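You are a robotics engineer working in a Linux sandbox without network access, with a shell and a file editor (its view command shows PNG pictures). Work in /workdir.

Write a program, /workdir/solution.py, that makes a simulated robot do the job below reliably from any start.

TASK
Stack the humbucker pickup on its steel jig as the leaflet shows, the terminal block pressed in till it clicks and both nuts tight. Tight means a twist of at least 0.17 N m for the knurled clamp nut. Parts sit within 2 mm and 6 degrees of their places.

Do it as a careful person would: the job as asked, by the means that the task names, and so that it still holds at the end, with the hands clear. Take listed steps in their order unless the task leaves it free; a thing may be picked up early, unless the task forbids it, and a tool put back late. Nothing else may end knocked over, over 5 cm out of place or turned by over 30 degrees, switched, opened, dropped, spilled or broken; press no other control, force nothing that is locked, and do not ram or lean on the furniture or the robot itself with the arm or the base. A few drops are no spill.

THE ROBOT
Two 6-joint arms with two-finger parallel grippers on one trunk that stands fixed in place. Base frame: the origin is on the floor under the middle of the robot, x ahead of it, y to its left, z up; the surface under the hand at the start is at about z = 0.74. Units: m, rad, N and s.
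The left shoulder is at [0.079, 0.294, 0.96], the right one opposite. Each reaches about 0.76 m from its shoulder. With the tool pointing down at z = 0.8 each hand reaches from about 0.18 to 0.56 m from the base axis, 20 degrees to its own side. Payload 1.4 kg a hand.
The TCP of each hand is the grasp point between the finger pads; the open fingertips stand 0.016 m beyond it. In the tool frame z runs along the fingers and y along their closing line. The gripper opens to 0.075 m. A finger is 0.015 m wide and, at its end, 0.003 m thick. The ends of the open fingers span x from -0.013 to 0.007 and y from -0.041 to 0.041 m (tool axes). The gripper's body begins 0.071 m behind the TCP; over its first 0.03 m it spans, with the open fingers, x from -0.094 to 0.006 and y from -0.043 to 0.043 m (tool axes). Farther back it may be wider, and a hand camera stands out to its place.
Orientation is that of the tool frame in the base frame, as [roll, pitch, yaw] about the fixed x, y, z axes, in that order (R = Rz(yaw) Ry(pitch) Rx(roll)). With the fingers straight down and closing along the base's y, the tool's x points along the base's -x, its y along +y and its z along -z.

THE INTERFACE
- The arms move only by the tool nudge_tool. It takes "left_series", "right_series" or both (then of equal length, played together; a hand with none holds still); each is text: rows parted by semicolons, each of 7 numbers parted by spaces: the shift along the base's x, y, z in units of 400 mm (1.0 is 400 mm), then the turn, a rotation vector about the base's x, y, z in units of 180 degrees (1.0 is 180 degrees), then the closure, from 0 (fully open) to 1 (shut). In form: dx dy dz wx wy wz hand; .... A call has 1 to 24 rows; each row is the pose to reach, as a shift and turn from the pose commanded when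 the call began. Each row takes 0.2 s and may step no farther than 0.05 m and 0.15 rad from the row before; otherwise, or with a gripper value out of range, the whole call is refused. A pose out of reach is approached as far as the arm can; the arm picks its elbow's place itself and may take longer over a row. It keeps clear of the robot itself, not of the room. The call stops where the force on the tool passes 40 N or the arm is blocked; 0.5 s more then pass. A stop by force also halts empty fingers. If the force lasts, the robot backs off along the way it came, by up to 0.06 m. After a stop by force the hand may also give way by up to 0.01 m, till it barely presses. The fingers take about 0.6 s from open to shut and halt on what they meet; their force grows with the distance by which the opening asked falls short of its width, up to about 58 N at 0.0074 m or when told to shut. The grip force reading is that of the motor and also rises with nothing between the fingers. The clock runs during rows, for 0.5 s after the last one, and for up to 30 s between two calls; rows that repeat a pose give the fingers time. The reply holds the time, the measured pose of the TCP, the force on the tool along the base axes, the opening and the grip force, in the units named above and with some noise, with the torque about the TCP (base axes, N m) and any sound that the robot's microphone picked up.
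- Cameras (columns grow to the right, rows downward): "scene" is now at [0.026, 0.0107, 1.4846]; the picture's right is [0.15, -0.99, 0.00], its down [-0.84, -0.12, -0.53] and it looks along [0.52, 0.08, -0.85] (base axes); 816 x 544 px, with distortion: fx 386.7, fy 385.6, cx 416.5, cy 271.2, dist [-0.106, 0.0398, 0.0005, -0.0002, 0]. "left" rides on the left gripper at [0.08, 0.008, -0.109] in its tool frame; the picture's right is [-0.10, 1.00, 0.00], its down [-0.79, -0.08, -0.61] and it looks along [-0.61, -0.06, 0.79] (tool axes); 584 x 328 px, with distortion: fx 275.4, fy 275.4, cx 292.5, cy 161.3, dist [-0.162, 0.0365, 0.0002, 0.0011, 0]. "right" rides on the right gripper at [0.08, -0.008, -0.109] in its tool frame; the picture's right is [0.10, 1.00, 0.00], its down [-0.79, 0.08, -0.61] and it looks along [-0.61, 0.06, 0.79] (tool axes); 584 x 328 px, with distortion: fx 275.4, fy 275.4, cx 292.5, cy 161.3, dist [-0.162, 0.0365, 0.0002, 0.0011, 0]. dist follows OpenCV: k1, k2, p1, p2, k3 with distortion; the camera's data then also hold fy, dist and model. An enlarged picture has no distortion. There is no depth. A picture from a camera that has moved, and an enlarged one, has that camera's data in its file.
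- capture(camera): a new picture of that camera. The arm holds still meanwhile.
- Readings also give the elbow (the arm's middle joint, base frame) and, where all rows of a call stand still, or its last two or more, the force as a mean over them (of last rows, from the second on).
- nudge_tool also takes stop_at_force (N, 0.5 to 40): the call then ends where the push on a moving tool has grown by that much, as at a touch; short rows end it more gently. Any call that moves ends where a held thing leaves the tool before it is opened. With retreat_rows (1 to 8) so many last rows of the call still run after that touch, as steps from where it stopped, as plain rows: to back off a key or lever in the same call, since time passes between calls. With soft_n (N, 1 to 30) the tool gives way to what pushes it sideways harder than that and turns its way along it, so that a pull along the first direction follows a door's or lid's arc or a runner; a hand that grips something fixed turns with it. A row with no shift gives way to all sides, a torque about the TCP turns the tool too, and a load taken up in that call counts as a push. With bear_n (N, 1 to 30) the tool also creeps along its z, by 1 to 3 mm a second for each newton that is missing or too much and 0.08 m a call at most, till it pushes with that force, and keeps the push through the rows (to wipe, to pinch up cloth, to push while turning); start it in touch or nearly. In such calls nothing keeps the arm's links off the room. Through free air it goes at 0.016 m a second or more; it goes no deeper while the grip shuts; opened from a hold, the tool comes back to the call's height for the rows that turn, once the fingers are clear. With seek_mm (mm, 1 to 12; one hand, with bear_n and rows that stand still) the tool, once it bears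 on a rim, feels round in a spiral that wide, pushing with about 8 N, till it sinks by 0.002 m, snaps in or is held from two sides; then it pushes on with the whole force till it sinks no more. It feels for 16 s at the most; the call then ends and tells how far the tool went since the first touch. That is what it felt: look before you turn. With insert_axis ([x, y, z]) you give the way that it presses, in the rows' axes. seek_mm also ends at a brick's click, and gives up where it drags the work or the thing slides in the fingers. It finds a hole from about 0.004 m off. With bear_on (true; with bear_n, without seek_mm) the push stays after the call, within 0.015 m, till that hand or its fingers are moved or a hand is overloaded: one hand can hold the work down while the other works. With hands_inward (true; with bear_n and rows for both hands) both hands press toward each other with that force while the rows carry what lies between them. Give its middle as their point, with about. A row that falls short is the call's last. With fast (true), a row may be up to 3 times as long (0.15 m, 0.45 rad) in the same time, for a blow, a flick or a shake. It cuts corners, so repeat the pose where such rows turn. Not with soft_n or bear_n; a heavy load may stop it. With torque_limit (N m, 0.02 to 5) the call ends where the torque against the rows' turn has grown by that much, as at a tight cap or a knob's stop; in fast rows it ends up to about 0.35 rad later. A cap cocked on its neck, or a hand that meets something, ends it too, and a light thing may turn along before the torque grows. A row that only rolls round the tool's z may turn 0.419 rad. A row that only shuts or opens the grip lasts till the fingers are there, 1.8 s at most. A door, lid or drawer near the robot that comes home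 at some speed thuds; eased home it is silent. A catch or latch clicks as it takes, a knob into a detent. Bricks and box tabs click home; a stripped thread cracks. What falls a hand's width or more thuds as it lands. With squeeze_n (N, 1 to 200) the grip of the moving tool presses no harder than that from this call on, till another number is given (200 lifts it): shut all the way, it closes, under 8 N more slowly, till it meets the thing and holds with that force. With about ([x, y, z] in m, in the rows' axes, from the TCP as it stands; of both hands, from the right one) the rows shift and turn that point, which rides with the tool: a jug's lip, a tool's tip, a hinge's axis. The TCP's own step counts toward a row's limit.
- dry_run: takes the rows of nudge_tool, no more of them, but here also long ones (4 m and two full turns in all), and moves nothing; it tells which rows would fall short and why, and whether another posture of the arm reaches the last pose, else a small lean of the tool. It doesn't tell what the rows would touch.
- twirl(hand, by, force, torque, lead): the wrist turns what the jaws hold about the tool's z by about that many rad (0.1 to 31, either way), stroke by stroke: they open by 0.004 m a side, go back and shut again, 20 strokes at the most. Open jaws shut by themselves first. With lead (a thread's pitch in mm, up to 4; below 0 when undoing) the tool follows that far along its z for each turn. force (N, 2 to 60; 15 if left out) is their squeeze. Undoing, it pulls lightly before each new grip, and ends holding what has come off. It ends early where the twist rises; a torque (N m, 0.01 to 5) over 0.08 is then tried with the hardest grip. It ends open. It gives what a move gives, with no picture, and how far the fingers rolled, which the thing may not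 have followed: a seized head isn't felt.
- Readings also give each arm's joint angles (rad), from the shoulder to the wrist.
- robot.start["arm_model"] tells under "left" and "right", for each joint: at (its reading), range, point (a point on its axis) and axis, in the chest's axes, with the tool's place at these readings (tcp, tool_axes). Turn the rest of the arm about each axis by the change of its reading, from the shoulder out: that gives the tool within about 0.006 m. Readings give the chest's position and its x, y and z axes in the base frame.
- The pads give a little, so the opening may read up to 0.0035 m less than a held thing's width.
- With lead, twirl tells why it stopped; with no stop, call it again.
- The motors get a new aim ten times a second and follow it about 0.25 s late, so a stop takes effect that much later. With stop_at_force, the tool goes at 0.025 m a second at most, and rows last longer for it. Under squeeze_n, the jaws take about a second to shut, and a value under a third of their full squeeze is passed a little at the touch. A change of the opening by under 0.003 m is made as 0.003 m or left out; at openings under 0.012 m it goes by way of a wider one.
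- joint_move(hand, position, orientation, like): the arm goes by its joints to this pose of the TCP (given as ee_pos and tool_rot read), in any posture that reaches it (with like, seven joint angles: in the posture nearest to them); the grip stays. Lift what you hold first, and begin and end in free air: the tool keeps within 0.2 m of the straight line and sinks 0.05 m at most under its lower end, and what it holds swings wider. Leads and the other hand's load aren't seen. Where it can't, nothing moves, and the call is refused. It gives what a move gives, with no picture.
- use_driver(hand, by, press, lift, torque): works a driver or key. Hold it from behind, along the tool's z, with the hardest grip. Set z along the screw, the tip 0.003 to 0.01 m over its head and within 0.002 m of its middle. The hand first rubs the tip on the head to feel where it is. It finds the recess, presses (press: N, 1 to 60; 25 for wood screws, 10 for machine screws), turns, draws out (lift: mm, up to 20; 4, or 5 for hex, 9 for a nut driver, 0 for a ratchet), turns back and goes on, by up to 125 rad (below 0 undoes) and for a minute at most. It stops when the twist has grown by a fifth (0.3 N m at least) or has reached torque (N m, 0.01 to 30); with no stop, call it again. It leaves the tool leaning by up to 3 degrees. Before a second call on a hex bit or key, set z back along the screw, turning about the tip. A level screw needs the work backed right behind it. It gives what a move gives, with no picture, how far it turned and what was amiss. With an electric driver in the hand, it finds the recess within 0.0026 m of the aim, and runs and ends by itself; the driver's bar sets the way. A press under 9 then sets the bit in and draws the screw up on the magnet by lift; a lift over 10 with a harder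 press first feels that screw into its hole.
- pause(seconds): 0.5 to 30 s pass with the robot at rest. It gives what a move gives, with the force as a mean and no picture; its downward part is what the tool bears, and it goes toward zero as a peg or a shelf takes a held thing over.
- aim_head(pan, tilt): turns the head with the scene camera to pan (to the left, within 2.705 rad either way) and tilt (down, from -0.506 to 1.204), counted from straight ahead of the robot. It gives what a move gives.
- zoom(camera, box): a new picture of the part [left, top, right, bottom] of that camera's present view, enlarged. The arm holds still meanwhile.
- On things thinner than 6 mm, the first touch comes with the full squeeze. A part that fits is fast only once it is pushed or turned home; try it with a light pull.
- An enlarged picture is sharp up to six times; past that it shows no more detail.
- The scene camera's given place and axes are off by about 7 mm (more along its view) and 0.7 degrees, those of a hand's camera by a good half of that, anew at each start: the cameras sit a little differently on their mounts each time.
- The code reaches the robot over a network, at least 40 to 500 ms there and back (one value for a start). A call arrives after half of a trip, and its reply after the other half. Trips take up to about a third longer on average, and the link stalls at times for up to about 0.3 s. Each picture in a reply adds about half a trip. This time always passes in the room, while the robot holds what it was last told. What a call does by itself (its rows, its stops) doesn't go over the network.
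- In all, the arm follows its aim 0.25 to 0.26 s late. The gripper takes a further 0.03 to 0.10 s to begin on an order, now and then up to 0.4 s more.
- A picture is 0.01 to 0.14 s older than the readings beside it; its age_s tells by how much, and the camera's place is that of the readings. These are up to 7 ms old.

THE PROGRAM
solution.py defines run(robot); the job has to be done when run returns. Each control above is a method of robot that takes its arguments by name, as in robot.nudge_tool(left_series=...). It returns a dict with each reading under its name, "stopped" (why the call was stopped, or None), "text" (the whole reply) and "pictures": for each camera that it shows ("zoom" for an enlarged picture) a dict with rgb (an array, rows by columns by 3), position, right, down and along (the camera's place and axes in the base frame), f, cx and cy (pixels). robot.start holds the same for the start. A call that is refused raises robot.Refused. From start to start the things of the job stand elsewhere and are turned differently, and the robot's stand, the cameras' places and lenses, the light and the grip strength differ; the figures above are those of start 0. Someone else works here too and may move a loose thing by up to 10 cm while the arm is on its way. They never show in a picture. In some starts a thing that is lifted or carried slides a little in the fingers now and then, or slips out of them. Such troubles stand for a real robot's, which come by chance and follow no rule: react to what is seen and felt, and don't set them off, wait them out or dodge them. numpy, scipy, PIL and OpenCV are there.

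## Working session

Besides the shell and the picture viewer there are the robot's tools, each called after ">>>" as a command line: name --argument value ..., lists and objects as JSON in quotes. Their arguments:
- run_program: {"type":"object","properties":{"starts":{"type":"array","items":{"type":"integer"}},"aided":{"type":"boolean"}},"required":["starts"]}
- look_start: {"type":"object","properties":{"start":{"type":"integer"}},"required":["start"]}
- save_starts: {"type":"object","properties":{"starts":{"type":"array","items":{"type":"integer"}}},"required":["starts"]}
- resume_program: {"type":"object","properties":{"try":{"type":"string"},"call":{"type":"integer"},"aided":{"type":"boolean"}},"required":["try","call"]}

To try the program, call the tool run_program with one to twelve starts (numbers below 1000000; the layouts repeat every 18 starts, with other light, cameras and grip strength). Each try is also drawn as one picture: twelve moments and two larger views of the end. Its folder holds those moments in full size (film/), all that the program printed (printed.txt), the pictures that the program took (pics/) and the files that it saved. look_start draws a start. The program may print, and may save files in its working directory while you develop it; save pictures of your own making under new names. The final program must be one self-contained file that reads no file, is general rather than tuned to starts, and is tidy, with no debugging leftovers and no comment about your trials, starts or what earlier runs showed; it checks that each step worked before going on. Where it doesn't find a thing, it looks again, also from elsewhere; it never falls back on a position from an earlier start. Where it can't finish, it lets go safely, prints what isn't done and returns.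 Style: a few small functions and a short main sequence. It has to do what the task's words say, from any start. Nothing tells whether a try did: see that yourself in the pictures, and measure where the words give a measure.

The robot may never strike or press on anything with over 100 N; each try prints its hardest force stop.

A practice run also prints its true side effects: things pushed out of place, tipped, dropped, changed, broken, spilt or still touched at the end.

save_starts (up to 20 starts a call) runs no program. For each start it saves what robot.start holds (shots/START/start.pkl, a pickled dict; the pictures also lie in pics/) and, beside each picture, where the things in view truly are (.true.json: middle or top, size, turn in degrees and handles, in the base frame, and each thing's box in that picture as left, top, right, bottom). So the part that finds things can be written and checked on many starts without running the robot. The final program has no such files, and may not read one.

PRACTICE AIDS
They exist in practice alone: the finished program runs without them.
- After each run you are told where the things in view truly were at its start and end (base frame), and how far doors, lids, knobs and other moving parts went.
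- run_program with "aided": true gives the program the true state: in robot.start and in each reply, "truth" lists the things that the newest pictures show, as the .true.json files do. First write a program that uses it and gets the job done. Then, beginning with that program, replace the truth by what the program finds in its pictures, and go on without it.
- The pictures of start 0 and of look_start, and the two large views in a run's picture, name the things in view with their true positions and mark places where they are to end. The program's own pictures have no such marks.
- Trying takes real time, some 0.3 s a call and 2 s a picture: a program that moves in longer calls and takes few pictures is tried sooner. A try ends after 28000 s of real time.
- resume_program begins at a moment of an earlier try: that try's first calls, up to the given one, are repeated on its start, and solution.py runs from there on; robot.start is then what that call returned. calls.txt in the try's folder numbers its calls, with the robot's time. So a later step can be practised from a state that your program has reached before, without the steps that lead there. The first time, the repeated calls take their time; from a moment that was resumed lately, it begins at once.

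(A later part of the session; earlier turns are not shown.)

>>> run_program --starts '[0,9]'

```text
start 0: the program ran to its end; ended at 438 s after 159 calls; force stops 0; side effects: bp plate is still touched; picture: runs/019_start0/film.png
truly, at the start (base frame, m): potting jig middle [0.475, 0.05, 0.776], turned -90.0 degrees; pickup base plate middle [0.426, 0.27, 0.768], turned -90.0 degrees; pickup coil middle [0.604, 0.295, 0.759], turned -3.0 degrees; pole piece middle [0.495, 0.189, 0.762], turned 76.0 degrees; pole piece middle [0.405, 0.042, 0.762], turned -178.0 degrees; pole piece middle [0.497, -0.184, 0.762], turned -171.0 degrees; pole piece middle [0.514, -0.275, 0.751], turned 46.0 degrees; pickup coil middle [0.525, 0.29, 0.759], turned -93.0 degrees; pole piece middle [0.405, -0.011, 0.762], turned 153.0 degrees; pole piece middle [0.407, -0.068, 0.762], turned -48.0 degrees; pole piece middle [0.383, -0.16, 0.745], turned 91.0 degrees; pole piece middle [0.501, -0.075, 0.762], turned 122.0 degrees; pickup cover middle [0.555, -0.16, 0.761], turned -93.0 degrees; clamp sleeve middle [0.64, 0.158, 0.761], turned -34.0 degrees; clamp sleeve middle [0.59, 0.086, 0.761], turned -22.0 degrees; knurled clamp nut middle [0.552, 0.207, 0.757], turned 102.0 degrees
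truly, at the end (base frame, m): potting jig middle [0.475, 0.05, 0.776], turned -90.0 degrees; pickup base plate middle [0.465, 0.051, 0.825], turned -90.0 degrees; pickup coil middle [0.604, 0.295, 0.759], turned -3.0 degrees; pole piece middle [0.495, 0.189, 0.762], turned 76.0 degrees; pole piece middle [0.405, 0.042, 0.762], turned -178.0 degrees; pole piece middle [0.497, -0.184, 0.762], turned -171.0 degrees; pole piece middle [0.514, -0.275, 0.751], turned 46.0 degrees; pickup coil middle [0.525, 0.29, 0.759], turned -93.0 degrees; pole piece middle [0.405, -0.011, 0.762], turned 153.0 degrees; pole piece middle [0.407, -0.068, 0.762], turned -48.0 degrees; pole piece middle [0.383, -0.16, 0.745], turned 91.0 degrees; pole piece middle [0.501, -0.075, 0.762], turned 122.0 degrees; pickup cover middle [0.555, -0.16, 0.761], turned -93.0 degrees; clamp sleeve middle [0.64, 0.158, 0.761], turned -34.0 degrees; clamp sleeve middle [0.59, 0.086, 0.761], turned -22.0 degrees; knurled clamp nut middle [0.552, 0.207, 0.757], turned 102.0 degrees
13 survey pl0.80 co0.94 cob0.68 coc0.48 bl0.66 nu0.91 nu0.91 sl0.84 sl0.57 pob0.79 pob0.76 pob0.74 pos0.68 pob0.57 pos0.51 pos0.51 pos0.44 t17
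20 bearings left 0.83 [1.7 1.5 0.8][-0.2 -1.9 0.5] t49
29 bearings right 0.76 [5.5 -4.3 -1.0][-3.5 0.2 3.7] t72
36 touch -33 0.74 0.77 read 3.5 seen 2.2 F [0.7, -0.5, 4.7] M [0.0, 0.06, 0.06] t98
41 touch -20 0.72 0.70 read 2.5 seen 2.7 F [0.7, -1.3, 3.7] M [-0.03, 0.05, 0.03] t109
46 touch 0 0.78 0.82 read -1.8 seen -2.4 F [0.3, -0.1, 1.7] M [-0.01, 0.01, 0.01] t121
51 touch 25 0.77 0.67 read -3.2 seen -2.9 F [1.2, 0.0, 2.2] M [0.05, -0.06, 0.03] t132
56 touch 45 0.66 0.69 read -0.7 seen 0.0 F [-2.0, 2.0, 7.7] M [0.04, -0.03, 0.03] t144
77 trial [0, 0, 0] stirs 1 lowers 6 at [-1.0 0.8 9.4][-3.2 -0.4 -0.2] t199
92 trial [2.5, 0, 0] stirs 2 lowers 6 at [0.0 0.7 8.3][-0.8 -0.5 -0.3] t245
108 trial [0, 2.5, 0] stirs 1 lowers 6 at [-0.4 0.7 7.7][-0.1 -0.2 -0.3] t289
126 trial [-2.5, 0, 0] stirs 1 lowers 8 at [-0.8 0.1 9.8][-0.1 -0.1 -0.1] t340
143 trial [0, -2.5, 0] stirs 1 lowers 7 at [-0.5 0.0 7.5][0.4 -0.3 -0.5] t388
158 trial [0, 0, 0] stirs 1 lowers 7 at [-0.8 0.4 7.4][-0.5 -0.1 -0.3] t433

start 9: the program ran to its end; ended at 163 s after 67 calls; force stops 0; side effects: none; picture: runs/019_start9/film.png
truly, at the start (base frame, m): potting jig middle [0.475, 0.05, 0.776], turned -90.0 degrees; pickup base plate middle [0.426, 0.27, 0.768], turned -90.0 degrees; pickup coil middle [0.633, 0.349, 0.759], turned -10.0 degrees; pole piece middle [0.625, -0.188, 0.762], turned -143.0 degrees; pole piece middle [0.401, 0.028, 0.762], turned 12.0 degrees; pole piece middle [0.435, -0.282, 0.745], turned -178.0 degrees; pole piece middle [0.383, -0.136, 0.745], turned 89.0 degrees; pickup coil middle [0.513, 0.3, 0.759], turned -95.0 degrees; pole piece middle [0.491, 0.164, 0.762], turned -73.0 degrees; pole piece middle [0.498, -0.201, 0.762], turned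 97.0 degrees; pole piece middle [0.533, -0.257, 0.762], turned 103.0 degrees; pole piece middle [0.409, -0.061, 0.762], turned -120.0 degrees; pickup cover middle [0.555, -0.16, 0.761], turned -93.0 degrees; clamp sleeve middle [0.593, 0.263, 0.761], turned -9.0 degrees; clamp sleeve middle [0.616, 0.211, 0.761], turned 122.0 degrees; knurled clamp nut middle [0.533, 0.189, 0.757], turned 29.0 degrees
truly, at the end (base frame, m): potting jig middle [0.475, 0.05, 0.776], turned -90.0 degrees; pickup base plate middle [0.466, 0.05, 0.773], turned -90.0 degrees; pickup coil middle [0.633, 0.349, 0.759], turned -10.0 degrees; pole piece middle [0.625, -0.188, 0.762], turned -143.0 degrees; pole piece middle [0.401, 0.028, 0.762], turned 12.0 degrees; pole piece middle [0.435, -0.282, 0.745], turned -178.0 degrees; pole piece middle [0.383, -0.136, 0.745], turned 89.0 degrees; pickup coil middle [0.513, 0.3, 0.759], turned -95.0 degrees; pole piece middle [0.491, 0.164, 0.762], turned -73.0 degrees; pole piece middle [0.498, -0.201, 0.762], turned 97.0 degrees; pole piece middle [0.533, -0.257, 0.762], turned 103.0 degrees; pole piece middle [0.409, -0.061, 0.762], turned -120.0 degrees; pickup cover middle [0.555, -0.16, 0.761], turned -93.0 degrees; knurled clamp nut middle [0.533, 0.189, 0.757], turned 29.0 degrees; knurled clamp nut middle [0.59, -0.046, 0.757], turned -90.0 degrees; terminal block middle [0.619, -0.103, 0.756], turned 50.0 degrees
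13 survey pl0.74 co0.95 cob0.74 coc0.46 bl0.72 nu0.90 nu0.80 sl0.86 sl0.74 pob0.79 pos0.69 pob0.69 pos0.69 pob0.65 pos0.60 pos0.56 pob0.44 t16
20 bearings left 0.79 [4.3 9.4 0.5][1.2 0.7 -1.5] t48
29 bearings right 0.81 [4.4 -6.0 -1.6][-1.3 3.3 -2.7] t70
36 touch -33 0.74 0.78 read -0.5 seen 0.9 F [0.8, 0.4, 3.5] M [0.0, 0.02, -0.01] t95
41 touch -20 0.74 0.68 read 0.6 seen 1.6 F [1.8, -1.3, 4.5] M [-0.05, 0.07, 0.02] t106
46 touch 0 0.72 0.77 read -1.4 seen -0.8 F [0.5, -0.3, 1.2] M [0.03, 0.02, 0.0] t116
51 touch 25 0.69 0.68 read 0.2 seen -0.7 F [0.5, 1.2, 8.2] M [0.05, 0.16, 0.03] t127
56 touch 45 0.74 0.68 read -0.7 seen -0.7 F [-3.0, 2.3, 7.8] M [-0.01, -0.05, 0.05] t138
67   ! stopped in row 6 (left hand): the held thing left the tool; the commanded pose is now the measured one ['stopped in row 6 (left hand): the held thing left the tool; the commanded pose is now the measured one']
67 TROUBLE it is not in the grip as it should be t163
```

```bash
cd /workdir; wc -l dev/*.py; ls runs
```

```text
    14 dev/build.py
     8 dev/calls.py
    44 dev/dbg.py
     8 dev/ed.py
    29 dev/exp_base.py
    25 dev/lib.py
    69 dev/meas.py
    42 dev/meas10.py
    35 dev/meas2.py
    19 dev/meas3.py
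    41 dev/meas4.py
    18 dev/meas5.py
    46 dev/meas6.py
     9 dev/meas7.py
    37 dev/meas8.py
    17 dev/meas9.py
   143 dev/p1_geom.py
    56 dev/p2_parts.py
   140 dev/p3_vision.py
   233 dev/p4_arm.py
   162 dev/p5_plan.py
   250 dev/p6_find.py
   260 dev/p7_hand.py
   125 dev/p8_job.py
    24 dev/show.py
    22 dev/t_bias.py
    12 dev/t_blk.py
    11 dev/t_cal.py
    31 dev/t_find.py
    19 dev/t_m.py
    34 dev/t_plan.py
     7 dev/t_touch.py
    30 dev/util.py
    43 dev/x1.py
    30 dev/x2.py
    19 dev/x3.py
    43 dev/x4.py
    24 dev/x5.py
  2179 total
001_start0
003_start0
004_start0
004_start1
004_start2
005_start10
005_start11
005_start12
005_start13
005_start14
005_start3
005_start4
005_start5
005_start6
005_start7
005_start8
005_start9
006_start15
006_start16
006_start17
007_start0
008_start0
009_start0
010_start0
011_start18
011_start36
012_start18
012_start36
013_start1
013_start2
013_start3
013_start4
014_start0
014_start36
014_start54
015_start0
015_start36
015_start54
016_start0
016_start54
017_start0
017_start2
018_start0
018_start2
018_start5
018_start9
019_start0
019_start9
```

```bash
cd /workdir/dev; cat p1_geom.py p2_parts.py
```

```text
"""Stacks the humbucker pickup on its jig. Lengths are in mm, angles in rad, poses are 4 x 4 matrices."""
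import cv2
import numpy as np
from scipy.spatial import ConvexHull
from scipy.spatial.transform import Rotation

DEG = np.pi / 180
X, Y, Z = np.eye(3)


class Trouble(Exception):
    """A step went wrong."""


# ---------------------------------------------------------------- geometry

def pose(at=(0, 0, 0), turn=(0, 0, 0)):
    """The pose at a point, turned by a rotation vector."""
    T = np.eye(4)
    T[:3, :3] = cv2.Rodrigues(np.array(turn, float))[0]
    T[:3, 3] = at
    return T


def frame(at, x, y, z):
    T = np.eye(4)
    T[:3] = np.column_stack([x, y, z, at])
    return T


def inv(T):
    return np.linalg.inv(T)


def apply(T, points):
    return np.asarray(points, float) @ T[:3, :3].T + T[:3, 3]


def turn_of(T):
    return Rotation.from_matrix(T[:3, :3]).as_rotvec()


def about(point, turn):
    return pose(point, turn) @ pose(-np.asarray(point, float))


def norm(v):
    return np.linalg.norm(v, axis=-1)


def unit(v):
    return v / np.maximum(norm(v), 1e-9)[..., None]


def ring(r, z, x=0, y=0, n=32):
    a = np.arange(n) * 2 * np.pi / n
    return np.column_stack([x + r * np.cos(a), y + r * np.sin(a), np.full(n, z)])


def rod(r, z0, z1, x=0, y=0, n=32):
    return np.vstack([ring(r, z0, x, y, n), ring(r, z1, x, y, n)])


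def slab(length, width, z0, z1, x=0, y=0, corner=0):
    return np.vstack([rod(corner, z0, z1, x + i * (length / 2 - corner), y + j * (width / 2 - corner), 16 if corner else 1)
                      for i in (-1, 1) for j in (-1, 1)])


def hole(r, z, x=0, y=0, facing=1):
    """A rim on a face that looks up (or down), as its corners and the face's normal."""
    return ring(r, z, x, y, 24), facing * Z


class Shape:
    """Convex solids and rims, with points along all their edges."""

    def __init__(self, solids, rims=(), step=1.5):
        self.solids, self.rims, self.planes, edges = solids, rims, [], []
        for corners in solids:
            hull = ConvexHull(corners)
            self.planes.append(np.unique(hull.equations.round(5), axis=0))
            normals = hull.equations[:, :3]
            for i, others in enumerate(hull.neighbors):
                for k, j in enumerate(others):
                    if i < j and normals[i] @ normals[j] < 0.9999:
                        edges.append((*corners[np.delete(hull.simplices[i], k)], normals[i], normals[j]))
        for corners, normal in rims:
            edges += [(a, b, normal, normal) for a, b in zip(corners, np.roll(corners, 1, 0))]
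        rows = []
        for a, b, n1, n2 in edges:
            n = max(1, round(norm(b - a) / step))
            rows += [(a + (b - a) * (i + 0.5) / n, unit(b - a), n1, n2, [norm(b - a) / n] * 3) for i in range(n)]
        self.points, self.tangents, self.n1, self.n2, lengths = np.array(rows).transpose(1, 0, 2)
        self.lengths = lengths[:, 0]
        bend = (self.n1 * self.n2).sum(1)
        self.smooth = (bend > 0.85) & (bend < 0.9999)
        self.corners = np.vstack(solids)
        self.middle = (self.corners.min(0) + self.corners.max(0)) / 2
        self.radius = norm(self.corners - self.middle).max()

    def facing(self, eye):
        """Which edge points face an eye: creases, rims and the outline of round sides."""
        a, b = (((eye - self.points) * n).sum(1) > 0 for n in (self.n1, self.n2))
        return (a | b) & ~(self.smooth & a & b)

    def hides(self, points, eye, margin=-0.2):
        """Which points lie behind the solids, these being grown by the margin."""
        rays = eye - points
        t = np.clip(((self.middle - points) * rays).sum(1) / (rays * rays).sum(1), 0, 1)
        near = np.flatnonzero(norm(points + t[:, None] * rays - self.middle) < self.radius + 3)
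        hidden = np.zeros(len(points), bool)
        for planes in self.planes if len(near) else ():
            height = points[near] @ planes[:, :3].T + planes[:, 3] - margin
            rate = rays[near] @ planes[:, :3].T + 1e-9
            enter = np.where(rate < 0, -height / rate, 0).max(1).clip(0)
            leave = np.where(rate > 0, -height / rate, 1).min(1)
            hidden[near] |= leave > enter
        return hidden

    def distance(self, points):
        """How far points lie outside the solids, at least."""
        return np.min([(points @ p[:, :3].T + p[:, 3]).max(-1) for p in self.planes], axis=0)


class Body:
    def __init__(self, kind, T, shape=None, colour=""):
        self.kind, self.T, self.shape, self.colour = kind, T, shape or SHAPES[kind], colour

    @property
    def corners(self):
        return apply(self.T, self.shape.corners)

    @property
    def middle(self):
        return apply(self.T, self.shape.middle)

    @property
    def top(self):
        return np.r_[self.middle[:2], self.corners[:, 2].max()]

    def at(self, T):
        return Body(self.kind, T, self.shape, self.colour)


# ---------------------------------------------------------------- the things of the job

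TWO, FOUR = (-1, 1), (-1.5, -0.5, 0.5, 1.5)
FLAT, TIPPED, SIDE, END = (0, 0, 0), (42, 0, 0), (90, 0, 0), (0, 90, 0)     # how a thing may lie, as turns in degrees
TABLE, MAT = 740.0, 751.0
POST, PIN, ROW, PITCH, SOCKET = 66, 42, 13, 19, -40     # where the posts, pins, coils, poles and the socket are


def chamfered(r, z0, z1, x=0, y=0, edge=1.0, n=32):
    return np.vstack([ring(r - edge, z0, x, y, n), rod(r, z0 + edge, z1 - edge, x, y, n), ring(r - edge, z1, x, y, n)])


def through(r, z0, z1, x=0, y=0):
    return [hole(r, z1, x, y), hole(r, z0, x, y, -1)]


def finger(side):
    levels = [[(x, side * y, z) for x in (far, near) for y in (0, thick)]
              for z, far, near, thick in ((16, -5, 5.5, 2.2), (15, -5.5, 6, 2.9), (-10, -28, 6, 7.15), (-66, -78, 6, 28))]
    return Shape([np.vstack(levels[:3]), np.vstack(levels[2:])], step=1)


SHAPES = {
    "board": Shape([slab(637.4, 248.8, -11, -1), slab(631.4, 242.8, -1, 0)], step=3),
    "mat": Shape([slab(631.4, 242.8, -0.1, 0)], step=3),
    "tray": Shape([slab(162, 81, 0, 6)], [hole(5.5, 6, i * 42, j * 22.5) for i in FOUR for j in TWO]),
    "holder": Shape([slab(30, 30, 0, 8)], [hole(7, 8)]),
    "riser": Shape([slab(8, 50, 0, 9, i * 35) for i in TWO]),
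    "jig": Shape([slab(179.4, 99.4, 0, 11.8)] + [np.vstack([rod(2.5, 11, 47.3, i * POST, n=16), ring(1.4, 49.3, i * POST, n=16)]) for i in TWO]),
    "plate": Shape([slab(154, 58, 0, 2), slab(28, 19, 0, 2, 0, -38.5), slab(18, 10.5, 2, 6.5, 0, SOCKET)]
                   + [chamfered(1.75, 1, 15.5, i * PIN, j * ROW, 0.8, 16) for i in TWO for j in TWO],
                   [hole(3.25, 2, i * POST) for i in TWO] + [(slab(12, 4.2, 6.5, 6.5, 0, SOCKET)[[0, 2, 6, 4]], Z)]),
    "block": Shape([slab(17.7, 9.9, 0, 13.8)] + [slab(1.1, 2.3, -4.8, 0, i * 5) for i in (-1, 0, 1)],
                   [hole(1.8, 13.8, i * 5) for i in (-1, 0, 1)], step=1),
    "coil": Shape([slab(96, 24, z, z + 1.5, corner=5.5) for z in (0, 14.5)] + [slab(93, 21, 1.5, 14.5, corner=4.5)],
                  sum([through(5.1, 0, 16, i * PITCH) for i in FOUR] + [through(2.35, 0, 16, i * PIN) for i in TWO], [])),
    "pole": Shape([chamfered(4.7, 0, 23, edge=1.2)], step=1),
    "cover": Shape([slab(104, 58, 0, 19.2), slab(152, 20, 0, 2.5)],
                   [hole(5.8, 19.2, i * PITCH, j * ROW) for i in FOUR for j in TWO] + [hole(3.35, 2.5, i * POST) for i in TWO]),
    "sleeve": Shape([rod(7, 0, 20)], through(2.9, 0, 20), step=1),
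    "nut": Shape([rod(12.4, 2.3, 11.7), rod(5, 0, 2.3)], through(2.75, 0, 11.7)),
}
FINGERS = {side: finger(side) for side in TWO}


def fingers(T, opening):
    return [Body("finger", T @ pose([0, side * opening / 2, 0]), FINGERS[side]) for side in TWO]


# The leaflet's steps: kind, colour, the step whose part guides this one (0: the jig), and the place in that part's axes.
STEPS = [("jig", "", 0, (0, 0, 0)), ("plate", "", 0, (0, 0, 11.8)), ("block", "", 1, (0, SOCKET, 6.5)),
         ("coil", "cream", 1, (0, -ROW, 2)), ("coil", "black", 1, (0, ROW, 2)),
         *[("pole", metal, coil, (i * PITCH, 0, 0)) for metal, coil in (("brass", 3), ("steel", 4)) for i in FOUR],
         ("cover", "", 0, (0, 0, 13.8)),
         *[(kind, "", 0, (i * POST, 0, z)) for kind, z in (("sleeve", 16.3), ("nut", 36.3)) for i in TWO]]
```

```bash
cd /workdir/dev; cat p4_arm.py
```

```text
# ---------------------------------------------------------------- the arms

UPPER, FORE, WRIST, TOOL, ELBOW_SET = 264.0, 252.3, 74.1, np.array([44.5, 0, 166.0]), 0.24
LOW = np.array([-2.0, -1.53, ELBOW_SET, -1.535, -1.535, -2.06])
HIGH = np.array([2.0, 2.05, 3.05, 1.535, 1.535, 2.06])
INWARD = 1.12                        # swung farther inward, the elbow meets the trunk
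STIFFNESS = np.array([80, 80, 80, 40, 15, 15])
OPEN, SAFE = 75.0, 820.0


def joints(base, T):
    """Joint angles for tool poses (any leading axes), and how far they stay from their limits."""
    R = T[..., :3, :3]
    wrist = T[..., :3, 3] - R @ TOOL - base
    swing = np.arctan2(wrist[..., 1], wrist[..., 0])
    c, s = np.cos(swing)[..., None], np.sin(swing)[..., None]
    out, across = c * R[..., 0, :] + s * R[..., 1, :], c * R[..., 1, :] - s * R[..., 0, :]
    pitch = np.arctan2(out[..., 2], R[..., 2, 2]) % (2 * np.pi)
    r, z = norm(wrist[..., :2]) - 20 - WRIST * np.sin(pitch), wrist[..., 2] - WRIST * np.cos(pitch)
    stretch = (r * r + z * z - UPPER ** 2 - FORE ** 2) / (2 * UPPER * FORE)
    bend = np.arccos(stretch.clip(-1, 1))
    shoulder = np.arctan2(r, z) - np.arctan2(FORE * np.sin(bend), UPPER + FORE * np.cos(bend))
    q = np.stack([swing, shoulder, bend + ELBOW_SET, pitch - shoulder - bend - ELBOW_SET,
                  -np.arcsin(across[..., 2].clip(-1, 1)), np.arctan2(across[..., 0], across[..., 1])], -1)
    margin = np.minimum(np.minimum(q - LOW, HIGH - q).min(-1), INWARD + np.sign(base[1]) * swing)
    return q, margin - (stretch - 1).clip(0)


def tool_pose(base, q):
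    T = pose(base, q[0] * Z) @ pose(20 * X, q[1] * Y) @ pose(UPPER * Z, (q[2] - ELBOW_SET) * Y)
    return T @ pose(FORE * Z, (q[3] + ELBOW_SET) * Y) @ pose(WRIST * Z, q[4] * X) @ pose(turn=q[5] * Z) @ pose(TOOL)


def rates(base, q):
    """How the tool's pose changes with each joint, a row for each."""
    return np.array([offset(tool_pose(base, q), tool_pose(base, q + d)) for d in np.eye(6) * 1e-3]) * 1e3


def offset(a, b):
    """The shift and the turn, in the base's axes, that lead from one pose to another."""
    return np.r_[b[:3, 3] - a[:3, 3], turn_of(b @ inv(a))]


def shifted(T, by):
    by = np.r_[by, np.zeros(6 - len(by))]
    return pose(by[:3]) @ about(T[:3, 3], by[3:]) @ T


class Camera:
    def __init__(self, robot, name):
        self.robot, self.name = robot, name
        self.calibrate(robot.start["pictures"][name])

    def calibrate(self, picture):
        self.size = np.array(picture["rgb"].shape[1::-1])
        self.lens = np.array([[picture["f"], 0, picture["cx"]], [0, picture.get("fy", picture["f"]), picture["cy"]], [0, 0, 1]])
        self.dist = np.array(picture.get("dist", np.zeros(5)), float)

    def zoom(self, T, points):
        """A picture, as much enlarged as still shows these points, of the camera at pose T."""
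        seen = apply(inv(T), points)
        seen[:, 2] = np.maximum(seen[:, 2], norm(seen[:, :2]) / 1.6)
        pixels = cv2.projectPoints(seen, np.zeros(3), np.zeros(3), self.lens, self.dist)[0][:, 0].clip(0, self.size)
        half = self.size / 2 * np.clip((np.ptp(pixels, axis=0) / self.size).max(), 1 / 6, 1)
        middle = np.clip((pixels.min(0) + pixels.max(0)) / 2, half, self.size - half)
        box = np.r_[middle - half, middle + half].round().astype(int).tolist()
        return View(self.robot.zoom(camera=self.name, box=box)["pictures"]["zoom"], T)



def eased(length):
    """Shares of a way that is so many full rows long, slow at both ends."""
    n = int(np.ceil(1.6 * length)) + 1
    return (1 - np.cos(np.pi * np.arange(1, n + 1) / n)) / 2


def rows_for(step, mm=45):
    return max(norm(step[:3]) / mm, norm(step[3:]) / 0.135)


def glide(a, b, mm=45):
    step = offset(a, b)
    return [shifted(a, step * share) for share in eased(rows_for(step, mm))]


class Arm:
    """An arm with its hand and camera. Its poses are true ones: the readings, set right by what the camera has seen."""

    def __init__(self, robot, side):
        self.robot, self.side, self.camera = robot, side, Camera(robot, side)
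        points = 1000 * (np.array(robot.start["arm_model"][side]["point"]) + robot.start["chest position"])
        self.base = np.r_[points[0, :2], points[1, 2]]
        self.note(robot.start)
        self.mount = inv(self.read) @ camera_pose(robot.start["pictures"][side])
        self.aim, self.asked = self.read, OPEN
        self.error, self.sag = np.zeros(6), np.zeros(6)     # from the reading to the truth, from the aim to the reading
        self.errors, self.held, self.width, self.parked = [], None, 0, False

    def note(self, reply):
        self.reply = reply
        self.read = pose(1000 * np.array(reply[self.side + "_ee_pos"]))
        self.read[:3, :3] = Rotation.from_euler("xyz", reply[self.side + "_tool_rot"]).as_matrix()
        self.opening = 1000 * reply[self.side + "_gripper_width"]

    @property
    def tool(self):
        return shifted(self.read, self.error)

    def margin(self, T):
        return joints(self.base + self.error[:3], T)[1]

    def aim_for(self, T):
        return shifted(T, -self.error - self.sag)

    def play(self, aims, **options):
        """Sends the hand through these aims; tells whether it got to the end."""
        for first in range(0, len(aims), 24):
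            rows = [[*offset(self.aim, aim) / np.repeat([400, np.pi], 3), 1 - self.asked / OPEN] for aim in aims[first:first + 24]]
            series = ";".join(" ".join(f"{value:.6f}" for value in row) for row in rows)
            self.note(self.robot.nudge_tool(**{self.side + "_series": series}, **options))
            if self.reply["stopped"] or "bear_n" in options:
                self.aim = shifted(self.read, -self.sag)
                return not self.reply["stopped"]
            self.aim = aims[first:first + 24][-1]
        return True

    def shaken(self, aim, rows=10, size=0.012):
        """Aims that shake the joints out of their friction, less and less, round this aim."""
        q = joints(self.base, aim)[0]
        back = inv(tool_pose(self.base, q)) @ aim
        return [tool_pose(self.base, q + (-1) ** i * a * np.array([0.5, 1.7, -1.3, 1.1, -0.9, 1])) @ back
                for i, a in enumerate(np.r_[np.linspace(size, size / 4, rows - 1), 0])]

    def go(self, T, before=(), mm=30):
        """Goes straight to a pose, after the aims before, and comes to rest there free of friction."""
        aim = self.aim_for(T)
        if self.play([*before, *glide(before[-1] if before else self.aim, aim, mm), *self.shaken(aim)]):
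            self.sag += 0.5 * (offset(self.aim, self.read) - self.sag)

    def pressing(self, T, depth):
        """The aim that presses straight down at pose T, as hard as the soft joints do when so many mm short."""
        aim = self.aim_for(T)
        moves = rates(self.base, joints(self.base, aim)[0])
        give = (moves[:, 2] / STIFFNESS) @ moves
        return shifted(aim, -depth * give / give[2])

    def grip(self, opening, **options):
        self.asked = float(np.clip(opening, 0, OPEN))
        self.play([self.aim], **options)

    def own(self):
        """The fingers and what they hold, as bodies."""
        return fingers(self.tool, self.opening) + ([self.held.at(self.tool @ self.held.T)] if self.held else [])

    def above(self, T):
        """The pose over T at which the hand and its load pass over everything."""
        points = np.vstack([Ground.hand[:, :3]] + ([apply(self.held.T, self.held.shape.corners)] if self.held else []))
        return pose(max(0, SAFE - apply(T, points)[:, 2].min()) * Z) @ T

    def causes(self, T):
        """The joint angles at a pose, and how offsets of the joints and of the table would show there."""
        q = joints(self.base, T)[0]
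        return q, np.hstack([0.03 * rates(self.base, q).T, np.diag([8, 8, 8, 0.01, 0.01, 0.01])])

    def likely_error(self, T):
        """The error to be expected at a pose, from those seen so far, the near and late ones counting most."""
        q, here = self.causes(T)
        rows, seen = [np.eye(12)], [np.zeros(12)]
        for age, (at, there, error) in enumerate(self.errors[::-1]):
            noise = np.repeat([0.7, 0.005], 3) * (1 + norm(q - at) / 0.2 + age / 10)
            rows.append(there / noise[:, None])
            seen.append(error / noise)
        return here @ np.linalg.lstsq(np.vstack(rows), np.concatenate(seen), rcond=None)[0]

    def travel(self, T):
        """Goes up, across by the joints, and down to a pose."""
        up = self.aim_for(self.above(self.tool))
        self.error = self.likely_error(T)
        a, b = joints(self.base, np.array([up, self.aim_for(self.above(T))]))[0]
        way = [tool_pose(self.base, a + (b - a) * share) for share in np.linspace(0, 1, 11)]
        length = 10 * max(rows_for(offset(p, q), 42) for p, q in zip(way, way[1:]))
        across = [self.above(tool_pose(self.base, a + (b - a) * share)) for share in eased(length)]
        self.go(T, glide(self.aim, up, 30) + across)
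        self.parked = False

    def park(self):
        if not self.parked:
            side = np.sign(self.base[1])
            self.travel(pose([170, 500 * side, 1000], side * Z) @ pose(turn=np.pi * Y))
            self.parked = True

    def calibrate(self):
        """Finds the camera's true place on the hand from how it sees the fingers."""
        looks = []
        for opening in (OPEN, 35):
            self.grip(opening)
            view = self.camera.zoom(self.mount, [[6, side * (opening / 2 + 12), z] for side in TWO for z in (26, -20)])
            looks.append((view, fingers(np.eye(4), self.opening)))

        def fitted(motion):
            shares = 0
            for (view, bodies), spread in zip([looks[0], *looks], (3, 3, 0.15)):
                step, share = fit([view], [b.at(motion @ b.T) for b in bodies], [], np.eye(4), [spread] * 3 + [0.002] * 3, 0, (9, 5, 3))
                motion, shares = step @ motion, shares + share
            return shares, motion

        starts = [pose(self.mount[:3, :3] @ [right, down, 0]) for right in (-6, -3, 0, 3, 6) for down in (-7.5, -5, -2.5, 0, 2.5, 5, 7.5)]
        self.mount = inv(max(map(fitted, starts), key=lambda found: found[0])[1]) @ self.mount

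    def view(self, points):
        return self.camera.zoom(self.tool @ self.mount, points)

    def correct(self, view, motion):
        """Takes in that the scene showed itself moved in this view."""
        self.error = offset(self.read, inv(motion) @ self.tool)
        view.T = self.tool @ self.mount

    def look(self, points, scene):
        """A picture round these points, with the hand's true pose found from the known bodies in it."""
        view, tool, own = self.view(points), self.tool, self.own()
        motion, view.share = fit([view], scene, own, tool, [3] * 3 + [0.015] * 3, 5)
        for roll in (0, -2, 2, -4, 4, -6, 6)[:7 if view.share < 0.55 or not self.errors else 1]:
            start = about(tool[:3, 3], roll * DEG * view.T[:3, 2])
            for search in (22, 3):
                step, share = fit([view], [b.at(start @ b.T) for b in scene], own, tool, [6] * 3 + [0.05] * 3, search, (9, 6, 4, 3))
                start = step @ start
            if share > view.share + 0.03:
                motion, view.share = start, share
        if view.share > 0.35:
            self.correct(view, motion)
            self.errors.append((*self.causes(self.tool), self.error))
        return view
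```

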